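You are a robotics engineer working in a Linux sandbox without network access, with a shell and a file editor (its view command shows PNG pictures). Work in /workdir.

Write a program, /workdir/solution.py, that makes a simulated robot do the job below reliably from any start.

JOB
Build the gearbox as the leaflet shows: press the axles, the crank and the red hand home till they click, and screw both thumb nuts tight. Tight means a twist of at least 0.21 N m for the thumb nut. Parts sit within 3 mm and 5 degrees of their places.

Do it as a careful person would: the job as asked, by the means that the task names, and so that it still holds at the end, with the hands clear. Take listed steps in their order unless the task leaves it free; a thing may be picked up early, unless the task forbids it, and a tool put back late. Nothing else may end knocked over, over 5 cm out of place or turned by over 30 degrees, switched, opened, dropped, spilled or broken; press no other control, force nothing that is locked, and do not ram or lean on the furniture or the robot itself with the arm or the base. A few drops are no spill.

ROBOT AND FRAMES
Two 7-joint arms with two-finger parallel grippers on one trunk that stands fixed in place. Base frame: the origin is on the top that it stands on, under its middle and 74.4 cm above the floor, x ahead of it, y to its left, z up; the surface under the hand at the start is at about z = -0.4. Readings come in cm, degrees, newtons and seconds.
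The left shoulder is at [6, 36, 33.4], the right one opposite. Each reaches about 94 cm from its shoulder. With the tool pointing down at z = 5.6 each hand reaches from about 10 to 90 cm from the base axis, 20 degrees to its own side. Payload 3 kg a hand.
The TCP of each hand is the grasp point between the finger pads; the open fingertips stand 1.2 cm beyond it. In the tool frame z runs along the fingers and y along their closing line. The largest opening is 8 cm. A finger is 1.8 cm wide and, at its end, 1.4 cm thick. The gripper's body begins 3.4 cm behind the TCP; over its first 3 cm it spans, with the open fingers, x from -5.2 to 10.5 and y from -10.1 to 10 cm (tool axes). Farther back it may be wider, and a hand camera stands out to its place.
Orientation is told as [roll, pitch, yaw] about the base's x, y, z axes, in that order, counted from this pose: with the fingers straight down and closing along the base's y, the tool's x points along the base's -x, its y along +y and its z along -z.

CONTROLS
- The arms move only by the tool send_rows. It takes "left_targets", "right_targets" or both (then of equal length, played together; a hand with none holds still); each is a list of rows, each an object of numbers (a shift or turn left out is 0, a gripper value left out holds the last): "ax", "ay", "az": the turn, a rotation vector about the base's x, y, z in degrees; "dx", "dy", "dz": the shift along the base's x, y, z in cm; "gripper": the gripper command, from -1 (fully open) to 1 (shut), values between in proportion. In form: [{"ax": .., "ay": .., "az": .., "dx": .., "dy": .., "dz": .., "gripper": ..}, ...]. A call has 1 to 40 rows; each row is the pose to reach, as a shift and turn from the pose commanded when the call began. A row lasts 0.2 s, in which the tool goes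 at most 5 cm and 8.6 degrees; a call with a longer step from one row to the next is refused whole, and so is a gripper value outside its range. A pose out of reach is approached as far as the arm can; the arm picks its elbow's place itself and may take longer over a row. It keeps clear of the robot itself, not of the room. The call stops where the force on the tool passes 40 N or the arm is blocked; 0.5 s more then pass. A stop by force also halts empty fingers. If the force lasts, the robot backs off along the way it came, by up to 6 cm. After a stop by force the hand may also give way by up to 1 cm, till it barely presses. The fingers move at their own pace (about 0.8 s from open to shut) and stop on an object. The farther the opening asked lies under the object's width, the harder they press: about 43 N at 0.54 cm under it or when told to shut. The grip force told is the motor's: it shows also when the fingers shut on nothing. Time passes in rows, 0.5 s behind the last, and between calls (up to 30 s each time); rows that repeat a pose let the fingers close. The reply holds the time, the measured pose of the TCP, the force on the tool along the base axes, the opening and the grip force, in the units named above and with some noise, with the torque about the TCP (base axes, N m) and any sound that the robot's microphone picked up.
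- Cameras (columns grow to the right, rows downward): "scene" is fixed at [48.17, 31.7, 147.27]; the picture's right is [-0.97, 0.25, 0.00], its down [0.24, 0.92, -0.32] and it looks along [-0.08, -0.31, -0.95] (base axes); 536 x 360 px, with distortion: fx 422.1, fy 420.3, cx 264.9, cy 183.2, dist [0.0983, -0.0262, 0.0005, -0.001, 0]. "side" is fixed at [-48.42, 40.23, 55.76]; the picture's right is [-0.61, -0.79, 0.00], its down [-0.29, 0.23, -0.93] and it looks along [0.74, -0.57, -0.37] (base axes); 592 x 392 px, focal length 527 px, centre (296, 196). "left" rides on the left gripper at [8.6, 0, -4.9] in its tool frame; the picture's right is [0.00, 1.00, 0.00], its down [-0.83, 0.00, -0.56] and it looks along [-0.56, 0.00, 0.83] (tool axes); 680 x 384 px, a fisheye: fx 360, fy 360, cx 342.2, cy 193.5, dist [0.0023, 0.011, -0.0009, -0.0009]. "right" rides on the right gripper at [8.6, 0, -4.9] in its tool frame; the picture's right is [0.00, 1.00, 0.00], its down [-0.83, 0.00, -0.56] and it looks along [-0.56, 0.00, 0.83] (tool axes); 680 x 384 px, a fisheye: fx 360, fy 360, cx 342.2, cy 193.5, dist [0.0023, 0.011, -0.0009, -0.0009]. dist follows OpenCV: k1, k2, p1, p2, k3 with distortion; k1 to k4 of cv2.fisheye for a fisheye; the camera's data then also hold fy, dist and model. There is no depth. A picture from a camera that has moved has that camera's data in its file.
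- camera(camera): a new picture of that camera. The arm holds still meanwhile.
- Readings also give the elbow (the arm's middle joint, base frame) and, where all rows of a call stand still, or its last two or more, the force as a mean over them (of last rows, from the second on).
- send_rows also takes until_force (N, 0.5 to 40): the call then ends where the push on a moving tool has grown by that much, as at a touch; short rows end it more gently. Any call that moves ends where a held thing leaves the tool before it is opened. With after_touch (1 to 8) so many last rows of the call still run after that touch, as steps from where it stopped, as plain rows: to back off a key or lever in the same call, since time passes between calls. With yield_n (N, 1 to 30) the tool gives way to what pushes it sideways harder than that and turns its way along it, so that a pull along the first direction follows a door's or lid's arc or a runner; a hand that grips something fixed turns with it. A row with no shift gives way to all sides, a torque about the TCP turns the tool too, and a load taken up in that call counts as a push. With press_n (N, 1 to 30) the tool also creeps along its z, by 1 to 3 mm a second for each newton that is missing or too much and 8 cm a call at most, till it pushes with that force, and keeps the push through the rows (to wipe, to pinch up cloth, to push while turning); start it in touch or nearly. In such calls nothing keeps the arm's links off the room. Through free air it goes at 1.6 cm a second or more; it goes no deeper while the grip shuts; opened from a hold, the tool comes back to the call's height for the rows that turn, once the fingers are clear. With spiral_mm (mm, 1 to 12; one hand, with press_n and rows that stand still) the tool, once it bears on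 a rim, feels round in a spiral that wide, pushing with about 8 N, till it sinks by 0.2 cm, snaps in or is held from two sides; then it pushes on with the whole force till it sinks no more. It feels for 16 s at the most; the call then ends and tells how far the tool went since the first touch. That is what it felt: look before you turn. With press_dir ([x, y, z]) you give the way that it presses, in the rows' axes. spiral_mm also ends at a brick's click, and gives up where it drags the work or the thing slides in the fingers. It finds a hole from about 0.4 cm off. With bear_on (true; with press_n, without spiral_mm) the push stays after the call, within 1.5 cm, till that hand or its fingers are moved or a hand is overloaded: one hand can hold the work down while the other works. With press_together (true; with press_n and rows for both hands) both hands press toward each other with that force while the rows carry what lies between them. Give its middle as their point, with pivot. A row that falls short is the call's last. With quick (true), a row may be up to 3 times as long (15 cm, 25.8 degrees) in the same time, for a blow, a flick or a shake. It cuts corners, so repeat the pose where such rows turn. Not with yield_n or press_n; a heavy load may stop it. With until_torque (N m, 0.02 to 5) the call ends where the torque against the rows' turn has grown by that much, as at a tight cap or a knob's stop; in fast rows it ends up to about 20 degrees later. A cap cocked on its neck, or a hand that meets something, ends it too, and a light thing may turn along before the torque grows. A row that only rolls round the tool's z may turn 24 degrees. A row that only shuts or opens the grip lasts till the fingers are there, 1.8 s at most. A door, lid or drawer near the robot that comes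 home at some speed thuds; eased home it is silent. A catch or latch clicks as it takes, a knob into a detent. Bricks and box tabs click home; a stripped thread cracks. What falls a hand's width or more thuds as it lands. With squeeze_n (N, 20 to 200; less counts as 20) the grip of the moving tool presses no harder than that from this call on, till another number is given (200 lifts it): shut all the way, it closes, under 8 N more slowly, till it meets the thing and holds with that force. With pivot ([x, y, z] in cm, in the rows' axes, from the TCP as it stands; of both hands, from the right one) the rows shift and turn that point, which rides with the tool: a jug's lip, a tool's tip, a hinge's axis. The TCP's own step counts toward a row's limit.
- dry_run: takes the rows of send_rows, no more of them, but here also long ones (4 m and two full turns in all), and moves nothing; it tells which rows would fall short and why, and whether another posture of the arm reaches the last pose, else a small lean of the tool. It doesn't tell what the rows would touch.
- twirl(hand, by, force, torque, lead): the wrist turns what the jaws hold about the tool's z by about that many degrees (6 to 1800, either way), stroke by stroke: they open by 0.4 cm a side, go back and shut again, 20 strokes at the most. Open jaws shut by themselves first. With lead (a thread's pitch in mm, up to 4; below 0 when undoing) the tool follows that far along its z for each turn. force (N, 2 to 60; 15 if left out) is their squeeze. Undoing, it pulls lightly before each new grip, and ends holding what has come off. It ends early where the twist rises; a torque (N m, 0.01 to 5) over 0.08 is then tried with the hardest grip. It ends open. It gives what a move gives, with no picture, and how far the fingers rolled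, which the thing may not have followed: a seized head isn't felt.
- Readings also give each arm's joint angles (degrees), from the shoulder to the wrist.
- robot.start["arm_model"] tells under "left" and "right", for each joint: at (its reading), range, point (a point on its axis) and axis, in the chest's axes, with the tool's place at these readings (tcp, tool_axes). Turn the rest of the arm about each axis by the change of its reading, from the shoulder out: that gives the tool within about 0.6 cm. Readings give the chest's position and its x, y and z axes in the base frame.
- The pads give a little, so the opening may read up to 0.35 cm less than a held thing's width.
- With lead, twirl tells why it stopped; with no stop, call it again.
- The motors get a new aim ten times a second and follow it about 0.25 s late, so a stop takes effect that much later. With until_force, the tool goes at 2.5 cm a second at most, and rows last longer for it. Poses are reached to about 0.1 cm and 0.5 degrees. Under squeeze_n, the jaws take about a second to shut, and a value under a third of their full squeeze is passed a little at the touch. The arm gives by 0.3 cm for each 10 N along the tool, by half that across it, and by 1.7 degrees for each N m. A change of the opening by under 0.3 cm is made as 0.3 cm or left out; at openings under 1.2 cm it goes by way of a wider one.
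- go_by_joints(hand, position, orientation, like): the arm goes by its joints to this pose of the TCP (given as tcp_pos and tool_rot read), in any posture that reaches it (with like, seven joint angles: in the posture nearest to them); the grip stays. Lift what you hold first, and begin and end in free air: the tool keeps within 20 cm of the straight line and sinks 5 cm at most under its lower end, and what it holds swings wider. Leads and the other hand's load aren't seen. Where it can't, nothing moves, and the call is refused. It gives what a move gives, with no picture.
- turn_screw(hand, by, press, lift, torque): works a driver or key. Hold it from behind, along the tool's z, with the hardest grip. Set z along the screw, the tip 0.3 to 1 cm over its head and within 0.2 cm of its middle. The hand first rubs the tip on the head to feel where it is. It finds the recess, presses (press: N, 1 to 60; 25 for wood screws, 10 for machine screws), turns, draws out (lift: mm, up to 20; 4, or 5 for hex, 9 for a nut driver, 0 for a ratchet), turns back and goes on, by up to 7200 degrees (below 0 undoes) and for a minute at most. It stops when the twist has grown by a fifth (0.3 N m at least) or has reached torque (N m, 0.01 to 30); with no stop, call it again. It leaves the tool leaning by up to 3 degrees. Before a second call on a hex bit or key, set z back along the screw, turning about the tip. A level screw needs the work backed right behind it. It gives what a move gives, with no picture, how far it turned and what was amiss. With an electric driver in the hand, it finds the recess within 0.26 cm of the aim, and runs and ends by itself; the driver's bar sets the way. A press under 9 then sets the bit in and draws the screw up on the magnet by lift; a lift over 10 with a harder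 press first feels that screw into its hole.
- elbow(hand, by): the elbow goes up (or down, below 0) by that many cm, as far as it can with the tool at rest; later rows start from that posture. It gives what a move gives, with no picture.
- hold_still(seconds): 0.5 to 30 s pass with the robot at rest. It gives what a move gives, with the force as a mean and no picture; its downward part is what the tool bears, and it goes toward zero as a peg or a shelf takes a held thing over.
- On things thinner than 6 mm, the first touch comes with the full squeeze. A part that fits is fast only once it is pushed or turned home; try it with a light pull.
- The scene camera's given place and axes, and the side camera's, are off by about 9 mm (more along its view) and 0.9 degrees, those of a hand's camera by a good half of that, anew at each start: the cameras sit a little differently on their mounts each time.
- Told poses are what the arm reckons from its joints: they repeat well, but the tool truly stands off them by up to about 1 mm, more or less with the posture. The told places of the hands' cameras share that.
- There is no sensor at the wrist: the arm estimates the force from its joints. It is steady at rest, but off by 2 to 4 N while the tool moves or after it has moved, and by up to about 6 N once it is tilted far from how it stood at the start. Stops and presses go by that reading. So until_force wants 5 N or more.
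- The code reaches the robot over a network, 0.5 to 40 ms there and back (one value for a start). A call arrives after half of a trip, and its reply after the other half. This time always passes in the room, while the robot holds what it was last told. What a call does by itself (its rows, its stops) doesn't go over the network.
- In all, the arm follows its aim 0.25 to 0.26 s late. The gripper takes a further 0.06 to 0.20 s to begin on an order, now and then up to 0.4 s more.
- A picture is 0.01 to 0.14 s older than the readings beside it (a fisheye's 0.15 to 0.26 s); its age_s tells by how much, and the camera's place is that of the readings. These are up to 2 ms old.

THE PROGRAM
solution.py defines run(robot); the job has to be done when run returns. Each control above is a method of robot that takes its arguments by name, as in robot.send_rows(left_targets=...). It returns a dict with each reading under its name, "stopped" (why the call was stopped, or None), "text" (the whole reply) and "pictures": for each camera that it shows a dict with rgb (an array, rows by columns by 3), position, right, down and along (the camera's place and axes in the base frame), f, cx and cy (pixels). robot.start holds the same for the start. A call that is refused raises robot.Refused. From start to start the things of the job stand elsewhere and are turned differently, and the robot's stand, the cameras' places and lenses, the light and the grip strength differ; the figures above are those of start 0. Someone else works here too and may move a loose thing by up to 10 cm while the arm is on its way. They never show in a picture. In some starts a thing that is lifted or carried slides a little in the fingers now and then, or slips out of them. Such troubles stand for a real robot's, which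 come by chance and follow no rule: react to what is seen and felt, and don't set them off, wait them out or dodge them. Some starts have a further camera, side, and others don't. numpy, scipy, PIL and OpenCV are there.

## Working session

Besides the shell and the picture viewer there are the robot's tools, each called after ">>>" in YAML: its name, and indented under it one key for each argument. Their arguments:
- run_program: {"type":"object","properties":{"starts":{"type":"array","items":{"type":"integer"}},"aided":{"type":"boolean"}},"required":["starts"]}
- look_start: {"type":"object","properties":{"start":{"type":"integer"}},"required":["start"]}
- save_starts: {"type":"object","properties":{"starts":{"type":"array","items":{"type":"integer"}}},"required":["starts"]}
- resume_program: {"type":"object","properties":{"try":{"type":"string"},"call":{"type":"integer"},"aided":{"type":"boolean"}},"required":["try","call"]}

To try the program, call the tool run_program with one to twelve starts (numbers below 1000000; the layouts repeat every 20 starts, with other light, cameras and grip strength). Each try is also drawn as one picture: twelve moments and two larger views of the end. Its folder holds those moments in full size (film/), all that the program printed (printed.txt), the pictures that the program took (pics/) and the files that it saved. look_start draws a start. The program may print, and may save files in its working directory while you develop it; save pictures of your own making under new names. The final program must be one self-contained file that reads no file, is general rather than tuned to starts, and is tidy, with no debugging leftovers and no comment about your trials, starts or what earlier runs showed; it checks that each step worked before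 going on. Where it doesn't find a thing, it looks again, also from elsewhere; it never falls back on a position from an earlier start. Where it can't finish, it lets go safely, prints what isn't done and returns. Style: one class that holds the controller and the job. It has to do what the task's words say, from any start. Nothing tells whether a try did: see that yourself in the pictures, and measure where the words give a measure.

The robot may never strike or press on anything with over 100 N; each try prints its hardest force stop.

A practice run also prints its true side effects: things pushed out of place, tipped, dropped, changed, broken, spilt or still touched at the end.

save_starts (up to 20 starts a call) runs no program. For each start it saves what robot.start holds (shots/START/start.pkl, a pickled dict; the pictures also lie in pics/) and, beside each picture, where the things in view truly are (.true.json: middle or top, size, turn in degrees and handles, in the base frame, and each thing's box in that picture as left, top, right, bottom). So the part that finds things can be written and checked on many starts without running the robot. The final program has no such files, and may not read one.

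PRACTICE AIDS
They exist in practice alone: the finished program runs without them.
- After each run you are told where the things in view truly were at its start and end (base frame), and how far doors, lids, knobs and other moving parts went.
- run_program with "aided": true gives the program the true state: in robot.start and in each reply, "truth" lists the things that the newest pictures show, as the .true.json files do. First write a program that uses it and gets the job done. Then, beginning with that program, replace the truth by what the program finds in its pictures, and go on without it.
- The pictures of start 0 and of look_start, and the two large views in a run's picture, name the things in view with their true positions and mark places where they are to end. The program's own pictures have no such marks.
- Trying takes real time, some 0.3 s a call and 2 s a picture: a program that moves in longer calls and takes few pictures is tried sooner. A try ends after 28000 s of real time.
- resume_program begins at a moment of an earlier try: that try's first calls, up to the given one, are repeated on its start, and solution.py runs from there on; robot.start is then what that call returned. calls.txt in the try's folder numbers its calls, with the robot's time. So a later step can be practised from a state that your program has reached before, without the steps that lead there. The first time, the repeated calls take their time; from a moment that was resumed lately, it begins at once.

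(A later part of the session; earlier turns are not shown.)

```bash
cd /workdir && cat src/20_see.py src/22_fit.py src/24_find.py
```

```text
    # ================================================================== pictures
    def view(self, hand, picture, tool, opening):
        """A picture with its camera's told pose, and its colours measured against the table's wood."""
        rgb = picture["rgb"]
        told = np.eye(4)
        told[:3] = np.transpose([picture[key] for key in ("right", "down", "along", "position")])
        lens = np.array([[picture["f"], 0, picture["cx"]], [0, picture["fy"], picture["cy"]], [0, 0, 1]])
        view = SimpleNamespace(hand=hand, tool=tool, told=told, lens=lens, dist=np.array(picture["dist"], float),
                               rgb=rgb, masks={},
                               border=np.pad(np.zeros(np.subtract(rgb.shape[:2], 8), np.uint8), 4, constant_values=1))
        view.hidden = view.border.copy()
        for side in (1, -1):
            finger = self.apply(tool, (self.FINGER + (0, opening / 2, 0)) * (1, side, 1))
            cv2.fillConvexPoly(view.hidden, cv2.convexHull(self.project(view, finger).astype(np.int32)), 1)
        logs = np.log(cv2.GaussianBlur(rgb.astype(np.float32), (0, 0), 0.8) + 4)
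        tint = np.dstack([logs[..., :2] - logs[..., 1:], logs.mean(2)])
        view.tint = (tint - self.wood_tint(view, tint)).astype(np.float32)
        return view

    def wood_tint(self, view, tint):
        """How the table looks in a picture: at first its commonest warm colour just ahead of the robot."""
        pixels = np.argwhere(view.hidden[::4, ::4] == 0) * 4
        samples, known = tint[tuple(pixels.T)], self.tints[view.hand]
        if known:
            wood, radii = np.median(known, 0), (0.08, 0.06)
        else:
            wood, radii = np.array([0.21, 0.39, 4.4]), (0.2, 0.14, 0.1, 0.06)
            distance = np.linalg.norm(self.cast(view, pixels[:, ::-1], self.table) - (30, 0, 0), axis=1)
            samples = samples[distance < np.quantile(distance, 0.2)]
        for radius in radii:
            near = np.linalg.norm(samples[:, :2] - wood[:2], axis=1) < radius
            if near.sum() > 100:
                wood = np.median(samples[near], 0)
        known.append(wood)
        return wood

    def mask(self, view, colour):
        if colour not in view.masks:
            rows = np.array(self.COLOURS[colour], np.float32)
            view.masks[colour] = (rows[:, :3] @ view.tint.reshape(-1, 3).T + rows[:, 3:] > 0).all(0).reshape(
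                view.tint.shape[:2]).astype(np.uint8)
        return view.masks[colour]

    def camera(self, view):
        """Where the camera truly was: its told pose, corrected by how it sits on its mount."""
        return view.told @ self.seating[view.hand]

    def project(self, view, points, camera=None):
        camera = self.camera(view) if camera is None else camera
        local = (np.reshape(points, (-1, 3)) - camera[:3, 3]) @ camera[:3, :3]
        off_axis = np.hypot(local[:, 0], local[:, 1]) + 1e-9
        angle = np.minimum(np.arctan2(off_axis, local[:, 2]), 1.6)
        bent = angle * np.polyval(np.r_[view.dist[::-1], 1], angle ** 2)
        return local[:, :2] * (bent / off_axis)[:, None] * view.lens.diagonal()[:2] + view.lens[:2, 2]

    def rays(self, view, pixels):
        flat = cv2.fisheye.undistortPoints(np.reshape(pixels, (-1, 1, 2)).astype(float), view.lens, view.dist)
        rays = np.c_[flat[:, 0], np.ones(len(flat))] @ self.camera(view)[:3, :3].T
        return rays / np.linalg.norm(rays, axis=1)[:, None]

    def cast(self, view, pixels, height):
        """Where the pixels' rays meet a level plane."""
        eye, rays = self.camera(view)[:3, 3], self.rays(view, pixels)
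        return eye + rays * (height - eye[2]) / np.minimum(rays[:, 2:], -1e-3)

    @staticmethod
    def sample(image, pixels):
        """Values of an image at a grid of pixels."""
        return cv2.remap(image, pixels.astype(np.float32), None, cv2.INTER_LINEAR, borderMode=cv2.BORDER_REPLICATE)

    # ================================================================== outlines
    @staticmethod
    def cylinder(radius, low, high, x=0.0, corners=32):
        turn = np.linspace(0, 2 * np.pi, corners, endpoint=False)
        return np.array([(x + radius * np.cos(a), radius * np.sin(a), z) for z in {low, high} for a in turn])

    @staticmethod
    def box(xs, ys, zs):
        return np.array(list(product(xs, ys, zs)), float)

    def outline(self, view, solids, camera):
        """Points on the outline of convex solids as the camera sees them, their pixels and outward normals."""
        eye = camera[:3, 3]
        sights = [(solid - eye) / np.linalg.norm(solid - eye, axis=1)[:, None] for solid in solids]
        axis = np.vstack(sights).mean(0)
        across = np.linalg.svd(axis[None])[2][1]
        plane = np.array([across, np.cross(axis, across)]) * view.lens[0, 0]
        rings = []
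        for solid, sight in zip(solids, sights):
            flat = sight @ plane.T / np.maximum(sight @ axis, 0.02)[:, None]
            order = cv2.convexHull(flat.astype(np.float32), returnPoints=False)[:, 0]
            order = np.r_[order, order[0]]
            rings.append((solid[order], sight[order]))
        points, ahead = [], []
        for corners, sight in rings:
            run = np.r_[0, np.linalg.norm(np.diff(sight, axis=0), axis=1).cumsum()] * view.lens[0, 0]
            stops = np.arange(0.5, run[-1] - 0.2, max(1.5, run[-1] / 240))
            here, onward = (np.transpose([np.interp(at, run, column) for column in corners.T])
                            for at in (stops, stops + 0.2))
            free = np.ones(len(here), bool)
            for _, other in rings:
                if other is not sight:
                    free &= ((here - eye) @ np.cross(other[:-1], other[1:]).T).min(1) < 1e-9
            points.append(here[free])
            ahead.append(onward[free])
        points = np.vstack(points)
        pixels = self.project(view, points, camera)
        along = self.project(view, np.vstack(ahead), camera) - pixels
        return points, pixels, along[:, ::-1] * (1, -1) / (np.linalg.norm(along, axis=1)[:, None] + 1e-12)

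    def in_sight(self, view, pixels):
        height, width = view.hidden.shape
        column, row = np.clip(pixels, 0, (width - 1, height - 1)).astype(int).T
        return view.hidden[row, column] == 0

    def edges(self, view, shape, camera, reach):
        """Looks across a shape's outline, so many pixels each way, for the edge of its colour.

        Returns rows of point (3), normal (2), pixel of the edge (2), its offset and its strength.
        """
        found = [np.zeros((0, 9))]
        steps = np.arange(-reach - 3, reach + 3.1, 0.5)
        for colour, solids in shape.items():
            points, pixels, normals = self.outline(view, solids, camera)
            seen = self.in_sight(view, pixels)
            if not seen.any():
                continue
            points, pixels, normals = points[seen], pixels[seen], normals[seen]
            lines = pixels[:, None] + steps[:, None] * normals[:, None]
            member = self.sample(self.mask(view, colour), lines).cumsum(1, dtype=float) / 6
            inner, outer = member[:, 6:-6] - member[:, :-12], member[:, 12:] - member[:, 6:-6]
            profile = self.sample(view.rgb, lines).astype(float)
            slope = np.linalg.norm(profile[:, 4:] - profile[:, :-4], axis=2)[:, 4:-4]
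            contrast = slope / (np.linalg.norm(profile, axis=2).mean(1, keepdims=True) + 30)
            strength = inner - outer + inner * np.minimum(contrast / 0.2, 1)
            middle = steps[6:-6]
            best = (strength - 0.4 * np.abs(middle) / reach).argmax(1)
            weight = (slope ** 2 + 1) * np.maximum(1 - ((middle - middle[best, None]) / 2.5) ** 2, 0)
            offset = weight @ middle / weight.sum(1)
            found.append(np.c_[points, normals, pixels + offset[:, None] * normals, offset,
                               strength[np.arange(len(best)), best]])
        return np.vstack(found)

    def adjust(self, views, shapes, cameras, spread, reaches):
        """Finds the values for which cameras(values), each in its shape's frame, see the outlines in place."""
        spread = np.array(spread, float)
        values, nudges = np.zeros(len(spread)), np.diag(spread)[spread > 0]
        for reach in reaches:
            matches = [self.edges(*each, reach) for each in zip(views, shapes, cameras(values))]
            matches = [rows[rows[:, 8] > 0.5] for rows in matches]

            def misses(trial):
                return np.concatenate([((self.project(view, rows[:, :3], camera) - rows[:, 5:7]) * rows[:, 3:5]).sum(1)
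                                       for view, camera, rows in zip(views, cameras(trial), matches)])

            miss = misses(values)
            slopes = np.array([(misses(values + nudge / 1000) - miss) * 1000 for nudge in nudges])
            step, so_far = np.zeros(len(nudges)), values[spread > 0] / spread[spread > 0]
            for scale in np.array([1, 0.5, 0.25, 0.25]) * reach:
                weighted = slopes * 0.1 / (1 + ((miss + step @ slopes) / scale) ** 2)
                step = -np.linalg.solve(weighted @ slopes.T + np.eye(len(step)), weighted @ miss + so_far)
            values = values + step @ nudges
        return values

    @staticmethod
    def nudged(pose, by):
        """A pose shifted by the first three values and turned about its own origin by the last three."""
        moved = pose.copy()
        moved[:3, :3] = cv2.Rodrigues(np.radians(by[3:6]))[0] @ pose[:3, :3]
        moved[:3, 3] += by[:3]
        return moved

    def fit(self, views, shape, pose, spread, reaches=(9, 5, 3)):
        """Moves a shape, by about the given spreads (three shifts, three turns), onto its outline in the views."""
        cameras = np.array([self.camera(view) for view in views])
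        return self.nudged(pose, self.adjust(
            views, [shape] * len(views), lambda by: np.linalg.inv(self.nudged(pose, by)) @ cameras, spread, reaches))

    # ================================================================== finding things
    def shape(self, kind, pose):
        """What shows of a thing: the arms' foot plates hide what stands low in them, and polished sides mirror the table."""
        low = kind.mirror
        if any((np.abs(pose[:3, 3] - shoulder + (3, 0, 0))[:2] < (13, 10)).all() for shoulder in self.shoulder.values()):
            low = np.clip(self.FOOT_PLATE - pose[2, 3], low, kind.height)
        low = (-99, -99, low if pose[2, 2] > 0.9 else 0)
        return {colour: [np.maximum(solid, low) for solid in solids] for colour, solids in kind.shape.items()}

    def agreement(self, view, shape, pose):
        """How well a silhouette covers a patch of its colours, from 0 to 1, or None if little of it is in sight."""
        corners = self.apply(pose, np.vstack([np.vstack(solids) for solids in shape.values()]))
        middle = (corners.min(0) + corners.max(0)) / 2
        if self.in_sight(view, self.project(view, middle + np.clip(corners - middle, -4, 4))).mean() < 0.6:
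            return None
        pixels, camera = self.project(view, corners), np.linalg.inv(pose) @ self.camera(view)
        rim = int(2 + 0.15 * min(*cv2.minAreaRect(pixels.astype(np.float32))[1], 80))
        left, top = np.maximum(pixels.min(0) - rim, 0).astype(int)
        window = np.s_[top:int(pixels[:, 1].max()) + rim, left:int(pixels[:, 0].max()) + rim]
        seen = view.hidden[window] == 0
        covers = {colour: np.zeros(seen.shape, np.uint8) for colour in shape if colour != "any"}
        for colour, cover in covers.items():
            for solid in shape[colour]:
                ring = self.outline(view, [solid], camera)[1]
                cv2.fillPoly(cover, [((ring - (left, top)) * 16).astype(np.int32)], 1, shift=4)
        layers = sum(covers.values())
        beyond = cv2.distanceTransform((layers == 0).astype(np.uint8), cv2.DIST_L2, 3)
        shares = []
        for colour, cover in covers.items():
            mask = (self.mask(view, colour)[window] > 0) & seen
            inside = (cv2.erode(cover, None) > 0) & seen
            spill = mask[(beyond > 0) & (beyond < rim)].sum() * (not shares)
            if inside.any():
                shares.append(mask[inside].sum() / ((inside & (mask | (layers == 1))).sum() + 2 * spill + 1))
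        if "any" in shape:
            rows = self.edges(view, {"any": shape["any"]}, camera, 3)
            shares.append(np.sum(np.clip(rows[:, 8], 0, 1) * (np.abs(rows[:, 7]) < 2)) / (len(rows) + 1))
        return float(np.mean(shares + shares[:1])) if shares else None

    def belief(self, views, kind, pose):
        """How well the better views agree with a thing in a pose; one view alone leaves it in doubt."""
        shares = [self.agreement(view, self.shape(kind, pose), pose) for view in views]
        shares = sorted(share for share in shares if share is not None)
        best = shares[len(shares) // 4:]
        return sum(best) / max(len(best), 1.5)

    def blobs(self, view, kind, rest, support):
        """Place and long direction of each patch that could be a thing resting so on the table or on a block."""
        labels, stats, centres = cv2.connectedComponentsWithStats(self.mask(view, kind.colour) & ~view.hidden)[1:]
        height = (support[0, -1] if len(support) else self.table) + self.apply(rest, kind.middle)[2]
        places = self.cast(view, np.nan_to_num(centres), height)
        distance = np.linalg.norm(places - self.camera(view)[:3, 3], axis=1)
        size = stats[:, 4] * (distance / view.lens[0, 0]) ** 2 / kind.area
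        likely = (stats[:, 4] > 20) & (size > 0.25) & (size < 3.5) & (distance < 70) & self.on_table(places)
        if len(support):
            likely &= self.block_gaps(places * (1, 1, 0), support) < 1.5
        for index in np.flatnonzero(likely[1:]) + 1:
            spots = self.cast(view, cv2.findNonZero((labels == index).astype(np.uint8)), height)
            long_way = np.linalg.svd(spots - spots.mean(0), full_matrices=False)[2][0]
            run = (spots - places[index]) @ long_way
            unseen = (kind.length - np.ptp(run)) / 2
            for slide in (unseen, -unseen) if unseen > 1 else (0,):
                place = places[index] + long_way * ((run.min() + run.max()) / 2 + slide)
                yield distance[index] + 5 * abs(slide), view, place, self.heading(long_way)

    def nearest_views(self, views, place, count):
        seeing = [view for view in views if self.in_sight(view, self.project(view, place))[0]]
        return sorted(seeing, key=lambda view: np.linalg.norm(view.told[:3, 3] - place))[:count]

    def refit(self, views, kind, pose, reaches, rise=0.0, lean=0.0):
        """A thing's pose fitted to some views; it may also rise and lean by about so much."""
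        turn = 20 * (kind.turns > 1 or abs(pose[2, 2]) < 0.999)
        return self.fit(views, self.shape(kind, pose), pose, (1.5, 1.5, rise, lean, lean, turn), reaches)

    def candidates(self, views, name, fallen):
        """Every place where the pictures may show a thing of one kind, with its best pose there."""
        kind, found, blocks = self.kinds[name], [], self.blocks()
        supports = [blocks[:0]] + [block[None] for block in blocks if fallen and block[3:5].min() + block[5] > 1.3]
        for support, rest in product(supports, kind.rests + kind.falls * fallen):
            tried = []
            blobs = (blob for view in views for blob in self.blobs(view, kind, rest, support))
            for _, view, place, long_way in sorted(blobs, key=lambda blob: blob[0]):
                if (sum(self.apart(place, other) < 1.5 for other in tried) > 1 or self.claimed(place, kind, self.parts)
                        or self.claimed(place, kind, [part for part in found if part.belief > 0.88])):
                    continue
                tried.append(place)
                trials, turns = [], kind.turns if abs(rest[2, 2]) > 0.99 else 8
                for turn in range(turns):
                    pose = self.pose(yaw=long_way + turn * 360 / turns) @ rest
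                    pose = self.shifted(pose, place - self.apply(pose, kind.middle))
                    pose = self.refit([view], kind, pose, (14, 7, 4) if kind.area > 5 else (6, 3))
                    trials.append((self.agreement(view, self.shape(kind, pose), pose) or 0, pose))
                near = self.nearest_views(views, place, 6)
                for share, pose in sorted(trials, key=lambda trial: -trial[0])[:1 + turns // 4]:
                    if share > 0.35:
                        pose = self.refit(near, kind, pose, (9, 6, 4), 0.05)
                        found.append(self.part(name, pose, self.belief(near, kind, pose)))
                    if share > 0.35 and fallen:
                        pose = self.refit(near, kind, pose, (20, 14, 9, 6, 4), 1.0, 20)
                        found.append(self.part(name, pose, self.belief(near, kind, pose) - 0.06))
        return found

    def part(self, name, pose, belief):
        return SimpleNamespace(name=name, kind=self.kinds[name], pose=pose, belief=belief, found=pose, seat=None, stuck=False)

    def claimed(self, place, kind, parts):
        """Whether one of some parts accounts for a kind's colour at a place."""
        return any(part.kind.colour == kind.colour and self.apart(place, self.middle(part)) < max(part.kind.width / 2, 1.4)
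                   for part in parts)

    def middle(self, part):
        return self.apply(self.place_of(part), part.kind.middle)

    # ================================================================== the table
    def chart(self, view):
        """Enters the bare wood that a picture shows into the map of the table."""
        bare = cv2.erode(self.mask(view, "wood"), np.ones((5, 5)))
        pixels = np.argwhere(bare[::3, ::3])[:, ::-1] * 3
        if len(pixels):
            pixels = pixels[self.rays(view, pixels)[:, 2] < -0.45]
        if len(pixels):
            places = self.cast(view, pixels, self.table)
            self.wood[self.cells(places)] = 1
            self.widen_room(places[:, :2])

    def cells(self, places):
        index = np.clip(np.rint(places[..., :2]).astype(int) + self.MAP, 0, 2 * self.MAP - 1)
        return index[..., 0], index[..., 1]

    def outline_unknown(self):
        """Maps the distance from the wide stretches where no wood was seen; the leaflet stands in one of them."""
        grid = np.dstack(np.mgrid[-self.MAP:self.MAP, -self.MAP:self.MAP])
        covered = (grid @ self.walls[:, :2].T + self.walls[:, 2]).max(-1) < -2
        covered &= cv2.morphologyEx(self.wood, cv2.MORPH_CLOSE, np.ones((3, 3))) == 0
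        covered &= (grid[..., 0] > 22) | (np.abs(grid[..., 1]) > 56)
        wide = cv2.distanceTransform(covered.astype(np.uint8), cv2.DIST_L2, 5) > 8
        covered &= cv2.distanceTransform((~wide).astype(np.uint8), cv2.DIST_L2, 5) < 12
        self.margin = (cv2.distanceTransform((~covered).astype(np.uint8), cv2.DIST_L2, 5).clip(0, 99)
                       - cv2.distanceTransform(covered.astype(np.uint8), cv2.DIST_L2, 5))

    def on_table(self, places):
        inside = (places[:, :2] @ self.walls[:, :2].T + self.walls[:, 2]).max(1) < -2
        return inside & (self.margin[self.cells(places)] > 0)
```

```bash
cd /workdir && cat src/40_survey.py; cat dev/tail.py; cat dev/fresh.py | head -20; cat dev/t_plan3.py dev/replay.py dev/ed.py dev/sum.sh mk.sh; cat dev/resume.txt dev/patch.py
```

```text
    # ================================================================== looking round
    def look(self, hand):
        """A picture from a hand, taken once the arm has come to rest."""
        self.call("hold_still", seconds=0.7)
        return self.view(hand, self.robot.camera(camera=hand)["pictures"][hand], self.tool(hand), self.opening(hand))

    def look_from(self, hand, pose):
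        """A picture from a pose, or None if the arm does not get there."""
        station = next(self.stations(hand, [SimpleNamespace(way=[pose], opening=self.opening(hand), cost=0)]), None)
        return self.look(hand) if station and self.travel(hand, station.joints) else None

    def inspect(self, place, count, height=14.0):
        """Pictures of a place from just above everything that stands there, each from another side."""
        views, bearings = [], list(range(0, 360, 20))
        for hand in sorted(self.HANDS, key=lambda hand: abs(self.apart(place, self.shoulder[hand]) - 42)):
            while len(views) < count:
                options = []
                for bearing, pitch, (slant, extra) in product(bearings, (0, -20, 25), ((34, 0), (45, 2), (25, 8))):
                    tool = self.pose(yaw=bearing, pitch=pitch) @ self.DOWN
                    eye = self.apply(tool, self.CAMERA) + (0, 0, self.table + height + extra)
                    spot = place - self.toward(bearing) * (eye[2] - place[2]) * np.tan(np.radians(slant - pitch / 2))
                    tool[:3, 3] = (*(spot - eye)[:2], self.table + height + extra)
                    options.append(SimpleNamespace(way=[tool], opening=8, bearing=bearing, cost=abs(pitch) / 40 + extra / 8))
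                try:
                    station = self.go_to(self.stations(hand, options, self.blocks()))
                except self.Setback:
                    break
                views.append(self.look(hand))
                bearings = [bearing for bearing in bearings if abs(self.wrap(bearing - station.bearing)) > 70]
        return views

    def sweep(self, shift=0.0):
        """Pictures of the table all round both arms, from above everything that stands on it."""
        views = []
        for hand in self.HANDS:
            self.park(self.other(hand))
            for bearing, reach, pitch in ((-72, 36, 36), (-40, 34, 40), (-40, 44, 5), (-3, 44, 5), (-3, 34, 40),
                                          (35, 34, 40), (35, 44, 5), (70, 34, 36)):
                bearing = bearing * self.SIDE[hand] + shift
                place = self.shoulder[hand] * (1, 1, 0) + self.toward(bearing) * reach + (0, 0, 33)
                view = self.look_from(hand, self.pose(place, bearing, pitch) @ self.DOWN)
                if view:
                    self.chart(view)
                    views.append(view)
        self.outline_unknown()
        return views

    def calibrate(self, hand, views, over_base, rise=0.7):
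        """Works out how a camera sits on its mount from the fingers in some views and the base in others."""
        fingers = [SimpleNamespace(**{**vars(view), "hidden": view.border}) for view in views]
        mounts = np.array([np.linalg.inv(view.tool) @ view.told for view in views])

        def cameras(values):
            around = [np.linalg.inv(self.nudged(self.base.pose, values[6:])) @ view.told for view in over_base]
            return np.array([*mounts, *around]) @ self.nudged(np.eye(4), values)

        values = self.adjust(fingers + over_base, [self.TIPS] * len(views) + [self.kinds["base"].shape] * len(over_base),
                             cameras, (0.5, 0.5, 0.8, 0.5, 0.5, 0.5, 1, 1, rise, 0.1, 0.1, 2), (40, 25, 14, 8, 4, 3, 2))
        self.seating[hand] = self.nudged(np.eye(4), values)
        if over_base:
            self.base.pose = self.nudged(self.base.pose, values[6:] * (1, 1, 1, 0, 0, 1))

    def circle_base(self, hand):
        """Pictures of the base from one spot above it, with the wrist turned between them."""
        self.park(self.other(hand))
        line = (self.base.pose[:3, 3] - self.shoulder[hand]) * (1, 1, 0)
        place = self.shoulder[hand] * (1, 1, 0) + self.toward(self.heading(line)) * np.clip(np.hypot(*line[:2]), 36, 68)
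        views = [self.look_from(hand, self.pose(place + (0, 0, 16), self.heading(line) + turn * self.SIDE[hand])
                                @ self.DOWN) for turn in (90, 0, -90, -180)]
        return [view for view in views if view]

    def identify(self, views, names, fallen=False):
        """Adds the things of some kinds to the parts, looking closer where in doubt; returns the kinds still short."""
        inspected, doubts = [], [None]
        while doubts and len(inspected) < 12:
            colours = {self.kinds[name].colour for name in names if self.lacking(name)}
            found = [part for name, kind in self.kinds.items() if kind.colour in colours
                     for part in self.candidates(views, name, fallen)]
            seen, doubts = list(self.parts), []
            for part in sorted(found, key=lambda part: -part.belief):
                if not self.claimed(self.middle(part), part.kind, seen):
                    seen.append(part)
                    close = any(self.apart(self.middle(part), place) < 3 for place in inspected)
                    if part.name in names and self.lacking(part.name) and part.belief > (0.55 if close else 0.75 + fallen):
                        self.parts.append(part)
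                    elif part.belief > 0.35 and not close:
                        doubts.append(part)
            colours = {self.kinds[name].colour for name in names if self.lacking(name)}
            doubts = {part.kind.colour: self.middle(part) for part in doubts[::-1] if part.kind.colour in colours}
            for place in doubts.values():
                inspected.append(place)
                views = views + self.inspect(place, 3)
        return [name for name in names if self.lacking(name)]

    def lacking(self, name):
        return self.kinds[name].count - sum(part.name == name for part in self.parts)

    def search(self, views, names, fallen):
        """Looks for the things of some kinds in some views and then all over the table; returns the kinds still short."""
        for shift in (18, -18):
            if not self.identify(views, names, fallen):
                return []
            views = self.sweep(shift)
            if self.base:
                views += self.inspect(self.apply(self.base.pose, (shift / 2, 0, self.PLATE)), 3, 18)
            fallen = fallen or shift < 0
        return self.identify(views, names, fallen)

    def survey(self):
        """Maps the table, calibrates both cameras on the base and finds the parts."""
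        for hand in self.HANDS:
            self.chart(self.look(hand))
        for hand in self.HANDS:
            self.park(hand)
            self.chart(self.look(hand))
        views = self.sweep()
        own = {hand: [view for view in views if view.hand == hand] for hand in self.HANDS}
        for hand in self.HANDS:
            self.calibrate(hand, own[hand], [])
        if self.search(views, ["base"], False):
            raise self.Setback("the base was not found")
        self.base, close = self.parts[0], {}
        for hand in self.HANDS[::-1]:
            close[hand] = self.circle_base(hand)
            self.calibrate(hand, own[hand][:4], close[hand])
        self.table = self.base.pose[2, 3]
        self.table += self.feel(0, self.PLATE)
        for hand in self.HANDS:
            self.base.pose[2, 3] = self.table
            self.calibrate(hand, own[hand][:4], close[hand], 0.02)
        self.search(views, [name for name in self.kinds if name not in ("base", "axle")], False)
        for holder, slot in product(self.loose("holder"), self.SLOTS):
            self.parts.append(self.part("axle", holder.pose @ self.pose((slot, 0, 0.6)), holder.belief))
        grid = np.array(list(product(range(-20, 90), range(-100, 101), [self.table])))
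        self.wood[self.cells(grid[self.block_gaps(grid, self.blocks()) < 3])] = 1

    def loose(self, name):
        return [part for part in self.parts if part.name == name and part.seat is None]

    def locate(self, part, guesses=()):
        """Finds a thing again that has slipped or was moved: at some guessed poses, near by, or anywhere."""
        kind, before = part.kind, part.pose
        views = self.inspect(np.r_[self.middle(part)[:2], self.table + 2], 3, 16)
        poses = [self.refit(views, kind, pose, (9, 6, 4)) for pose in (before, *guesses) if views]
        part.belief, part.pose = max(((self.belief(views, kind, pose), pose) for pose in poses),
                                     key=lambda trial: trial[0], default=(1, before))
        if part.belief < 0.55:
            self.parts = [other for other in self.parts if other is not part]
            count = len(self.parts)
            self.search(views, [part.name], True)
            if len(self.parts) == count:
                raise self.Setback(f"the {part.name} is lost")
            part.pose, self.parts[count] = self.parts[count].pose, part
        if part.name == "holder":
            part.pose = part.pose @ self.pose(yaw=180 * (part.pose[:3, 0] @ before[:3, 0] < 0))
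            for axle in self.loose("axle"):
                if self.in_holder(axle, before):
                    axle.pose = part.pose @ np.linalg.inv(before) @ axle.pose

    @staticmethod
    def in_holder(part, holder):
        return part.pose[2, 2] > 0.99 and (np.abs((np.linalg.inv(holder) @ part.pose)[:3, 3]) < (7, 1, 1)).all()

    def blocks(self, without=None, finished=False):
        """The things on the table as rounded blocks: x, y, yaw, half length, half width, rounding, top.

        One part may be left out, and the gearbox may be taken as finished.
        """
        left_out = without, self.load and self.load.part
        things = [(part.kind, self.place_of(part)) for part in self.parts if all(part is not other for other in left_out)]
        things += [(self.kinds[step.name], self.base.pose @ self.seat(step)) for step in self.steps if finished]
        rows = []
        for kind, pose in things:
            solids = [solid for solids in kind.shape.values() for solid in solids]
            if kind is self.kinds["base"]:
                solids = kind.shape["grey"] + [self.cylinder(0.4, 0, self.STUD_TOP, x) for x in self.STUDS]
            for solid in solids:
                corners = self.apply(pose, solid)
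                centre, size, yaw = cv2.minAreaRect(corners[:, :2].astype(np.float32))
                rounding = min(size) / 2 * (len(solid) > 8 and abs(pose[2, 2]) > 0.9)
                top = corners[:, 2].max() - 0.25 * (min(size) > 3)
                rows.append((*centre, yaw, size[0] / 2 - rounding, size[1] / 2 - rounding, rounding, top))
        return np.reshape(rows, (-1, 7))

    def place_of(self, part):
        return part.pose if part.seat is None else self.base.pose @ part.seat


# ---- development tail
import time, pickle, traceback
np.set_printoptions(suppress=True, linewidth=200, precision=2)
TN={'gearbox base':'base','short brass collar':'short collar','medium brass collar':'medium collar','tall brass collar':'tall collar','input pinion':'pinion','output gear':'green gear','pillar sleeve':'sleeve','wooden bridge':'bridge','scale ring':'ring','steel axle':'axle','thumb nut':'nut','indicator hand':'red hand','crank':'crank'}
class Dev(GearboxBuilder):
    n=0; cur=None
    def __init__(self,robot):
        self.log=[]; self.t0=time.time(); self.keys=set(robot.start)-{'heard'}; self.states={}
        if 'arm_model' not in robot.start: robot.start['arm_model']=pickle.load(open('/workdir/runs/%s/log.pkl'%open('/workdir/dev/resume.txt').read().split()[0],'rb'))[0]['arm_model']
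        if 'time' not in robot.start: robot.start.update(robot.hold_still(seconds=.5))
        super().__init__(robot)
    def call(self,control,**a):
        self.n+=1
        h=a.get('hand') or ('left' if 'left_targets' in a else 'right')
        try: r=super().call(control,**a)
        except self.robot.Refused as e:
            self.n-=1; print(f'    #{self.n} REFUSED',control,e); raise
        if control!='hold_still':
            o={k:v for k,v in a.items() if not k.endswith('targets') and k not in('hand','position','orientation','like')}
            x={k:v for k,v in r.items() if k not in self.keys and 'mean' not in k and k!='truth' and 'allow' not in k and 'so far' not in k and 'stopped' not in k}
            print(f'    #{self.n}',h[0],control[:4],o or '',np.array(r[h+'_tcp_pos']),np.array(r[h+'_tool_rot']),'F',np.array(r[h+'_ft_force']),'Tz',r[h+'_wrist_torque'][2],'op',r[h+'_opening'],r[h+'_finger_force'],(r['stopped'] or '').split(';')[0].split(': ')[-1][:70],x or '')
        return r
    def look(self,hand):
        self.call('hold_still',seconds=0.7); r=self.robot.camera(camera=hand); self.n+=1; p=r['pictures'][hand]
        self.log.append(dict(n=self.n,hand=hand,tool=self.tool(hand),opening=self.opening(hand),truth=r.get('truth'),seating=dict(self.seating),table=self.table,cur=self.cur and self.cur.name,
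            parts=[(q.name,q.pose,q.seat) for q in self.parts],joints={h:self.joints(h) for h in self.HANDS},pic={k:v for k,v in p.items() if k!='rgb'}))
        T=[t for t in r.get('truth') or [] if self.cur and (TN.get(t['name'])==self.cur.name or t['name']=='double gear' and self.cur.name==('white gear' if t['size'][2]>4 else 'blue gear') or t['name'] not in TN and t['name']!='double gear' and self.cur.name.split()[-1] in t['name'])]
        T=sorted(T,key=lambda t:self.apart(t['centre'],self.tool(hand)[:3,3]))[:1]
        print(f'    #{self.n} look',*[(t['centre'],t.get('yaw'),t.get('tilt'),t.get('foot_top_z')) for t in T])
        return self.view(hand,p,self.tool(hand),self.opening(hand))
    def survey(self):
        if self.state['time']>1:
            run,n,*m=open('/workdir/dev/resume.txt').read().split()
            st=pickle.loads(pickle.load(open(f'/workdir/runs/{run}/states.pkl','rb'))[int(n)]); k=st.pop('left'); vars(self).update(st); self.n=int((m or [n])[0]); self.steps=self.steps[-k:]
            for p in self.parts: p.kind=self.kinds[p.name]
            exec(open('/workdir/dev/patch.py').read(),dict(globals(),self=self)); return
        try: super().survey()
        except Exception: print(traceback.format_exc())
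        exec(open('/workdir/dev/fresh.py').read(),dict(globals(),self=self))
        if self.robot.start.get('truth'): exec(open('/workdir/dev/aid.py').read(),dict(globals(),self=self))
        for p in self.parts: print('part',p.name,p.pose[:3,3],round(p.belief,2))
    def arrived(self,hand,goal):
        T=self.tool(hand); self.errs.append(np.r_[self.n,T[:3,3]-goal[:3,3],Rotation.from_matrix(T[:3,:3]@goal[:3,:3].T).as_rotvec(degrees=True)]); return super().arrived(hand,goal)
    errs=[]
    def pick(self,pickup):
        part=pickup.part; self.cur=part; print('  pick',part.name,pickup.hand,part.pose[:3,3],'cost',round(pickup.cost,2),pickup.joints.round())
        held=super().pick(pickup); print('  picked at',part.pose[:3,3],'belief',round(part.belief,2),'held',held[:3,3]); return held
    def do_step(self,step):
        self.states[self.n]=pickle.dumps(dict({k:getattr(self,k) for k in 'parts base seating table wood margin free walls tints'.split()},left=len(self.steps)))
        print('STEP',self.n,step.name,step.x,'t',self.state['time'],'real',round(time.time()-self.t0),'base',self.base.pose[:3,3],round(self.heading(self.base.pose[:3,0]),2)); return super().do_step(step)
    def screw(self,h,foot,step):
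        self.move(h,self.raised(self.aim[h],step.home+.3-foot()),0.1,until_force=7); print('  foot',foot()); self.look(h)
        def tz(n=6):
            a=[self.call('hold_still',seconds=.5)[h+'_wrist_torque'][2] for _ in range(n)]; print('      Tz',np.mean(a).round(3),a); return np.mean(a)
        def roll(by,step=23,lead=0,**o):
            n=int(np.ceil(abs(by)/step)); a=self.aim[h]
            ok=self.follow(h,[self.nudged(a,np.array([0,0,-lead*x/360,0,0,-x])) for x in np.linspace(0,by,n+1)[1:]],**o); print('      t',self.state['time'],'real',round(time.time()-self.t0),self.joints(h),self.limits[h][6]); return ok
        if step.x<0:
          for k in range(12):
            self.grip(h,3.9); roll(-(self.limits[h][6].mean()+150-self.joints(h)[6]) if h=='left' else -(self.joints(h)[6]-self.limits[h][6].mean()+150)); self.grip(h,0,squeeze_n=20); tz(3)
            ok=roll(300,lead=.125,until_torque=0.2); tz(3); self.look(h)
            if not ok: break
        else:
          for k in range(6):
            self.call("twirl", hand=h, by=1800, force=15, torque=0.3, lead=1.25); print(self.state['text'][-300:],foot()); self.aim[h]=self.tool(h); self.look(h)
            if self.state['stopped']: break
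        self.grip(h,3.9); roll(self.SIDE[h]*(self.joints(h)[6]-self.limits[h][6].mean())); roll(4,1); tz(); self.grip(h,0,squeeze_n=200); tz()
        for k in range(14):
            roll(2 if k<8 else 8,1); tz(4)
        self.look(h); print(self.state['text'])
def run(robot):
    g=Dev(robot)
    try: g.build()
    except Exception: print(traceback.format_exc())
    pickle.dump(({k:v for k,v in robot.start.items() if k!='pictures'},g.log),open('log.pkl','wb'))
    pickle.dump(g.states,open('states.pkl','wb'))
    print('END real',round(time.time()-g.t0)); print(' '*3000)
import pickle
self.steps=[]; R=[]
def dry(h,bearing,pitch,z):
    a=self.shoulder[h]*(1,1,0)+self.toward(bearing)*24+(0,0,z); b=a-self.toward(bearing)*16
    T=self.pose(a,bearing+180*(pitch<0),pitch)@self.DOWN
    hi=self.shifted(T,self.toward(bearing)*4+(0,0,13))
    s=next(self.stations(h,[SimpleNamespace(way=[hi],cost=0)],self.scene(h),self.opening(h)),None)
    if not s or not self.travel(h,s.joints): print('no station',bearing,pitch); return
    P=[T]+[self.shifted(T,(b-a)*(k+40)/78) for k in range(39)]
    rows=[dict(zip(("dx","dy","dz","ax","ay","az"),self.difference(p,self.aim[h]).tolist())) for p in P]
    r=self.robot.dry_run(**{h+'_targets':rows}); print('DRY',h,bearing,pitch,r['text'][r['text'].find('('):][:200])
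    R.append((h,P,self.joints(h),bearing,pitch,{k:v for k,v in r.items() if k!='pictures'}))
self.park('right'); self.grip('left',2.6)
for bearing in (-135,-110,-90,-70,-50,-25,0,25,50,90):
    for pitch in (20,35,50,62,-24): dry('left',bearing,pitch,1.)
    dry('left',bearing,45,5.); dry('left',bearing,45,10.)
pickle.dump(R,open('dry.pkl','wb'))
from replay import *
from multiprocessing import Pool
import io,contextlib,traceback
class Sim(GearboxBuilder):
    def pick(s,p): s.p=p; s.load=SimpleNamespace(hand=p.hand,part=p.part,held=p.held)
    def put_down(s,st):
        d=next(st); p=s.p; print('  relay',s.phase,p.part.name,p.hand,p.part.pose[:2,3].round(),f'tilt {p.tilt} w {p.width:.1f} c {p.cost:.1f} ->',d.pose[:2,3].round(),f'up {d.pose[2,2]:.1f} c {d.cost:.1f} {time.time()-s.t:.0f}s'); p.part.pose=d.pose; s.load=None; s.t=time.time()
    def thread(s,step):
        p=s.p; d=next(s.deliveries(p.hand,step,p.held,s.blocks()))
        if max(p.cost,d.cost)>2.5 or time.time()-s.t>10 or abs(p.tilt)>35: print('  ',step.name,p.hand,p.part.pose[:2,3].round(),f'tilt {p.tilt} c {p.cost:.1f} d {d.cost:.1f} {time.time()-s.t:.0f}s')
        p.part.pose=s.base.pose@s.seat(step,d.turn); s.load=None
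    def go_to(s,st):
        d=next(iter(st),None)
        if d is None or d.cost>1.6 or (abs(d.way[-1][2,2])<.99 and s.what=='screw'): print('    ',s.what,'NONE' if d is None else f'{d.hand} tilt {np.degrees(np.arccos(min(1,-d.way[-1][2,2]))):.0f} c {d.cost:.1f}')
        raise KeyError
    def settle(s,part,step):
        if 'collar' not in part.name:
            s.what='feel '+part.name
            with contextlib.suppress(KeyError): s.feel(step.x,step.home+part.kind.top,part.kind.straddle)
        if step.how=='screw':
            s.what='screw'
            with contextlib.suppress(KeyError): s.screw(step,.8)
        part.seat=s.seat(step)
def sim(g):
    for g.phase,act in (('early',g.make_room),('',g.attempt)):
        for step in g.steps:
            g.t=time.time()
            try:
                for k in range(6):
                    if act(step): break
                else: raise g.Setback('loop')
            except g.Setback as e:
                q=g.loose(step.name); print('  NOWAY',step.name,e.args[0][:4],[p.pose[:2,3].round() for p in q],f'{time.time()-g.t:.0f}s'); q[0].seat=g.seat(step)
def shifted_layout(a):
    n,*d=a.split(','); g=layout([r for r in SURV if r[9:]==n][0]); g.__class__=Sim
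    if d:
        dx,dy=int(d[0]),int(d[1])
        for p in g.parts: p.pose=g.shifted(p.pose,(dx,dy,0))
        W=g.wood.copy(); W[120:150,60:200]=1
        g.wood=np.roll(W,(dx,dy),(0,1)); g.margin=np.roll(g.margin,(dx,dy),(0,1)); g.widen_room(g.free+(dx,dy))
        for y in (-36,36): g.wood[:147,130+y-10:130+y+11]=0
    grid=np.array(list(product(range(-20,90),range(-100,101),[g.table]))); g.wood[g.cells(grid[g.block_gaps(grid,g.blocks())<3])]=1
    return g
def one(a):
    b=io.StringIO(); t=time.time()
    with contextlib.redirect_stdout(b):
        g=shifted_layout(a); print(a,'base',g.base.pose[:2,3].round(),round(g.heading(g.base.pose[:3,0])))
        try: sim(g)
        except Exception: print(traceback.format_exc())
    return b.getvalue().replace('\n',f' time {time.time()-t:.0f}\n',1)
if __name__=='__main__':
    for o in Pool(2).imap(one,sys.argv[1:] or [r[9:] for r in SURV]+['21,-1,30','22,1,-10','35,0,10']): print(o,end='',flush=True)
from off import *
import os,json
from PIL import Image
def load(run,cls=None):
    start,log=pickle.load(open(f'/workdir/runs/{run}/log.pkl','rb'))
    rb=Rb(); rb.start=start; g=(cls or GearboxBuilder)(rb)
    pics=sorted((f for f in glob.glob(f'/workdir/runs/{run}/pics/*.png') if not os.path.basename(f).startswith('000')),key=lambda f:int(os.path.basename(f).split('_')[0]))
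    assert len(pics)>=len(log),(len(pics),len(log))
    for l,f in zip(log,pics[len(pics)-len(log):]): l['file']=f
    return g,log
def mk(g,l):
    p=dict(l['pic']); p['rgb']=np.array(Image.open(l['file']).convert('RGB'))
    return g.view(l['hand'],p,l['tool'],l['opening'])
def state(run,n=None):
    g,log=load(run); S=pickle.load(open(f'/workdir/runs/{run}/states.pkl','rb')); n=n or min(S)
    st=pickle.loads(S[n]); k=st.pop('left'); vars(g).update(st); g.steps=g.steps[-k:]
    for p in g.parts: p.kind=g.kinds[p.name]
    g.state=dict(g.state); g.widen_room(g.free)
    for h in g.HANDS: g.state[h+'_joint angles']=g.rest_posture(h)
    return g,log
SURV=sorted(os.path.basename(d) for d in glob.glob('/workdir/runs/02[78]_start*'))
TN={'gearbox base':'base','short brass collar':'short collar','medium brass collar':'medium collar','tall brass collar':'tall collar','input pinion':'pinion','output gear':'green gear','pillar sleeve':'sleeve','wooden bridge':'bridge','scale ring':'ring','steel axle':'axle','thumb nut':'nut','indicator hand':'red hand','crank':'crank','axle holder':'holder','leaflet':'leaflet'}
def tname(t): return TN.get(t['name']) or ('white gear' if t['size'][2]>4 else 'blue gear')
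def truth(log): return [(tname(t),np.array(t['centre']),t) for t in {(t['name'],round(t['centre'][0]),round(t['centre'][1])):t for l in log for t in l['truth'] or []}.values()]
def report(g,T):
    out=[]
    for name,c,t in T:
        d=min([g.apart(p.pose[:3,3],c) for p in g.parts if p.name==name]+[99])
        if d>.45: out.append(f'{name}@{c[:2].round()} {d:.1f}')
    out+=[f'lack {n}' for n in ('nut','crank','red hand','holder') if g.lacking(n)]
    return out,[f'{p.name} {p.belief:.2f}' for p in g.parts if p.belief<.5 and p.name!='axle']
def layout(run):
    g,log=state(run)
    g.parts=[r for r in pickle.load(open('/workdir/data/id.pkl','rb')) if r[0]==run][0][1]
    g.parts=[g.part(p.name,p.pose,p.belief) for p in g.parts]
    g.base=[p for p in g.parts if p.name=='base'][0]
    g.steps=[SimpleNamespace(name=n,x=x,entry=e,home=h,how=w) for n,x,e,h,w in g.STEPS]
    return g
def sub(f,a,b):
    s=open(f).read(); assert a in s,(f,a); open(f,'w').write(s.replace(a,b))
def between(f,a,b,new):
    s=open(f).read(); i=s.index(a); j=s.index(b,i) if b else len(s); open(f,'w').write(s[:i]+new+s[j:])
#!/bin/sh
for r in "$@"; do echo $r; grep -E "^STEP|foot|press_n|  pick |REFU|Setback:|Error|END|twir|heard" $r/printed.txt | cut -c1-220; done
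#!/bin/sh
cd /workdir; cat src/*.py > solution.py; [ "$1" = final ] || cat dev/tail.py >> solution.py; python3 -c "exec(open('/workdir/solution.py').read())"
030_start25 405
```

```bash
cd /workdir/dev && cat off.py && export OMP_NUM_THREADS=1 && cd .. && ./mk.sh final && cd dev && time python3 t_plan3.py 20 22 2>&1 | cut -c1-160 | head -80
```

```text
import pickle,numpy as np,sys,cv2,glob,time
sys.path.insert(0,'/workdir/dev')
np.set_printoptions(suppress=True,linewidth=200,precision=3)
exec(''.join(open(f).read() for f in sorted(glob.glob('/workdir/src/*.py'))))
STARTS=[s for s in range(20) if s!=9]
class Rb:
    class Refused(Exception): pass
def blank(st=None):
    g=GearboxBuilder.__new__(GearboxBuilder); g.seating={h:np.eye(4) for h in g.HANDS}
    return g
def data(s): return pickle.load(open(f'/workdir/data/views{s}.pkl','rb'))
PAL=dict(grey=(200,200,200),blue=(0,0,255),green=(0,200,0),brown=(140,60,140),orange=(255,130,0),red=(255,0,0),brass=(255,255,0),black=(0,130,130))
def classes(g,v):
    im=np.zeros_like(v.rgb); im[g.mask(v,'wood')>0]=(50,40,30)
    for c,col in PAL.items(): im[g.mask(v,c)>0]=col
    return im
def sheet(ims,cols,out='/workdir/v/a.png',scale=1):
    h=max(i.shape[0] for i in ims); w=max(i.shape[1] for i in ims)
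    W=np.zeros((h*((len(ims)+cols-1)//cols),w*cols,3),'uint8')
    for i,im in enumerate(ims): W[i//cols*h:i//cols*h+im.shape[0],i%cols*w:i%cols*w+im.shape[1]]=im
    if scale!=1: W=cv2.resize(W,None,fx=scale,fy=scale,interpolation=cv2.INTER_AREA if scale<1 else cv2.INTER_CUBIC)
    cv2.imwrite(out,W[...,::-1])
def draw(g,v,shape,pose,im=None,k=1,col=(0,255,0),reach=None):
    im=cv2.resize(v.rgb,None,fx=k,fy=k,interpolation=cv2.INTER_CUBIC) if im is None else im
    cam=np.linalg.inv(pose)@g.camera(v)
    def dots(P,c):
        for p in ((P+.5)*k-.5).round().astype(int):
            if 0<=p[0]<im.shape[1] and 0<=p[1]<im.shape[0]: im[p[1],p[0]]=c
    for c,sol in shape.items(): dots(g.outline(v,sol,cam)[1],col)
    if reach:
        e=g.edges(v,shape,cam,reach); dots(e[e[:,8]>.5][:,5:7],(255,0,255))
    return im
def crop(g,v,shape,pose,size=240,reach=None,pad=8,text='',frame=None,gain=True):
    P=g.project(v,g.apply(pose,np.vstack([np.vstack(s) for s in (frame or shape).values()])))
    c=(P.min(0)+P.max(0))/2; half=np.ptp(P,axis=0).max()/2+pad; k=size/2/half
    im=cv2.warpAffine(v.rgb,np.array([[k,0,size/2-k*c[0]],[0,k,size/2-k*c[1]]]),(size,size),flags=cv2.INTER_CUBIC)
    if gain: im=np.clip(im*(110/max(im.mean(),20)),0,255).astype('uint8')
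    cam=np.linalg.inv(pose)@g.camera(v)
    def dots(P,col):
        for p in ((P-c)*k+size/2).round().astype(int):
            if 0<=p[0]<size and 0<=p[1]<size: im[p[1],p[0]]=col
    for cc,sol in shape.items(): dots(g.outline(v,sol,cam)[1],(0,255,255))
    if reach:
        e=g.edges(v,shape,cam,reach); dots(e[e[:,8]>.5][:,5:7],(255,0,255))
    im=im[::-1,::-1].copy(); cv2.putText(im,text,(2,11),0,.38,(255,255,255)); return im
from scipy.spatial import cKDTree
def measure(g,groups,fn,q,free,spread,reaches=(3,3,2,2),verbose=True):
    """groups: list of [views,pose]; poses float by spread; q[free] shared."""
    q=np.array(q,float); sp=np.array(spread,float); idx=np.flatnonzero(sp>0)
    for reach in reaches:
        A=np.eye(len(free))*1.; b=np.zeros(len(free)); allr=[]
        for G in groups:
            Jq=[];Jp=[];R=[]
            for v in G[0]:
                cam=np.linalg.inv(G[1])@g.camera(v)
                for c in fn(q):
                    e=g.edges(v,{c:fn(q)[c]},cam,reach); e=e[e[:,8]>.5]
                    if not len(e): continue
                    def d(qq):
                        _,P,N=g.outline(v,fn(qq)[c],cam); k=cKDTree(P).query(e[:,5:7])[1]; return ((P[k]-e[:,5:7])*N[k]).sum(1)
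                    r=-e[:,7]; R.append(r); cols=[]
                    for j in free:
                        dq=np.zeros(len(q)); dq[j]=.04
                        same=all(np.array_equal(x,y) for x,y in zip(fn(q+dq)[c],fn(q)[c]))
                        cols.append(r*0 if same else (d(q+dq)-d(q-dq))/.08)
                    Jq.append(np.array(cols).T); cols=[]
                    for j in idx:
                        by=np.zeros(6); by[j]=1e-3
                        cols.append((((g.project(v,e[:,:3],np.linalg.inv(g.nudged(G[1],by))@g.camera(v))-e[:,5:7])*e[:,3:5]).sum(1)-r)/1e-3)
                    Jp.append(np.array(cols).T)
            if not R: G[2:]=[None]; continue
            Jq=np.vstack(Jq);Jp=np.vstack(Jp);R=np.concatenate(R); w=1/(1+(R/(reach/3))**2); allr.append(R)
            Hpp=np.linalg.inv(Jp.T*w@Jp+np.diag(10/sp[idx]**2)); Hqp=Jq.T*w@Jp
            A+=Jq.T*w@Jq-Hqp@Hpp@Hqp.T; b+=Jq.T@(w*R)-Hqp@Hpp@(Jp.T@(w*R)); G[2:]=[(Hpp,Hqp,Jp.T@(w*R))]
        dq=-np.linalg.solve(A,b); q[free]+=dq
        for G in groups:
            if G[2] is None: continue
            Hpp,Hqp,gp=G[2]; by=np.zeros(6); by[idx]=-Hpp@(gp+Hqp.T@dq); G[1]=g.nudged(G[1],by)
        if verbose: print(q.round(3),np.median(abs(np.concatenate(allr))).round(3))
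    return q
def crop2(g,v,shape,pose,size=120,text='',pad=8,reach=None):
    u=SimpleNamespace(**{**vars(v),'rgb':classes(g,v)}); return np.vstack([crop(g,v,{},pose,size,None,pad,text,shape),crop(g,u,shape,pose,size,None,pad,gain=False)])
20 base [ 26. -19.] -88 time 42
   short collar right [  8. -51.] tilt 41 c 1.0 d 0.5 2s
   tall collar right [ 22. -49.] tilt 41 c 1.0 d 0.4 2s
   pinion right [ 14. -24.] tilt 50 c 1.6 d 0.4 2s
   green gear right [ 15. -65.] tilt 57 c 1.2 d 0.2 2s
  relay  crank left [36. -4.] tilt 0 w 5.1 c 0.1 -> [38. -6.] up 0.0 c 3.1 1s
  relay  crank right [38. -6.] tilt -10 w 5.1 c 0.5 -> [38. -6.] up 1.0 c 0.7 2s
  relay  red hand left [ 35. -27.] tilt 0 w 2.2 c 0.2 -> [ 38. -24.] up 1.0 c 0.1 2s
22 base [ 26. -21.] -109 time 46
   axle right [17.  8.] tilt 41 c 1.1 d 0.2 1s
   tall collar right [ 32. -53.] tilt 41 c 0.9 d 0.6 1s
   white gear right [ 18. -53.] tilt 57 c 1.2 d 0.5 1s
   green gear right [ 38. -67.] tilt 50 c 1.1 d 0.2 1s
     feel green gear right tilt 41 c 1.8
   sleeve right [ 52. -24.] tilt 50 c 1.2 d 0.7 2s
     feel sleeve right tilt 50 c 2.3
   ring right [ 34. -44.] tilt 41 c 0.9 d 0.4 2s
     feel ring left tilt 20 c 1.7
   nut right [30. 28.] tilt 50 c 1.3 d 1.0 3s
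     feel nut right tilt 50 c 2.2
     screw left tilt 20 c 2.7
  relay  crank left [51. -7.] tilt 0 w 5.1 c 0.1 -> [48. -8.] up 0.0 c 3.1 1s
  relay  crank right [48. -8.] tilt -10 w 5.1 c 0.5 -> [48. -8.] up 1.0 c 0.7 2s
   red hand right [ 52. -31.] tilt 41 c 1.3 d 0.1 4s
     feel red hand right tilt 41 c 1.8
real	0m46.692s
user	1m27.236s
sys	0m0.200s
```

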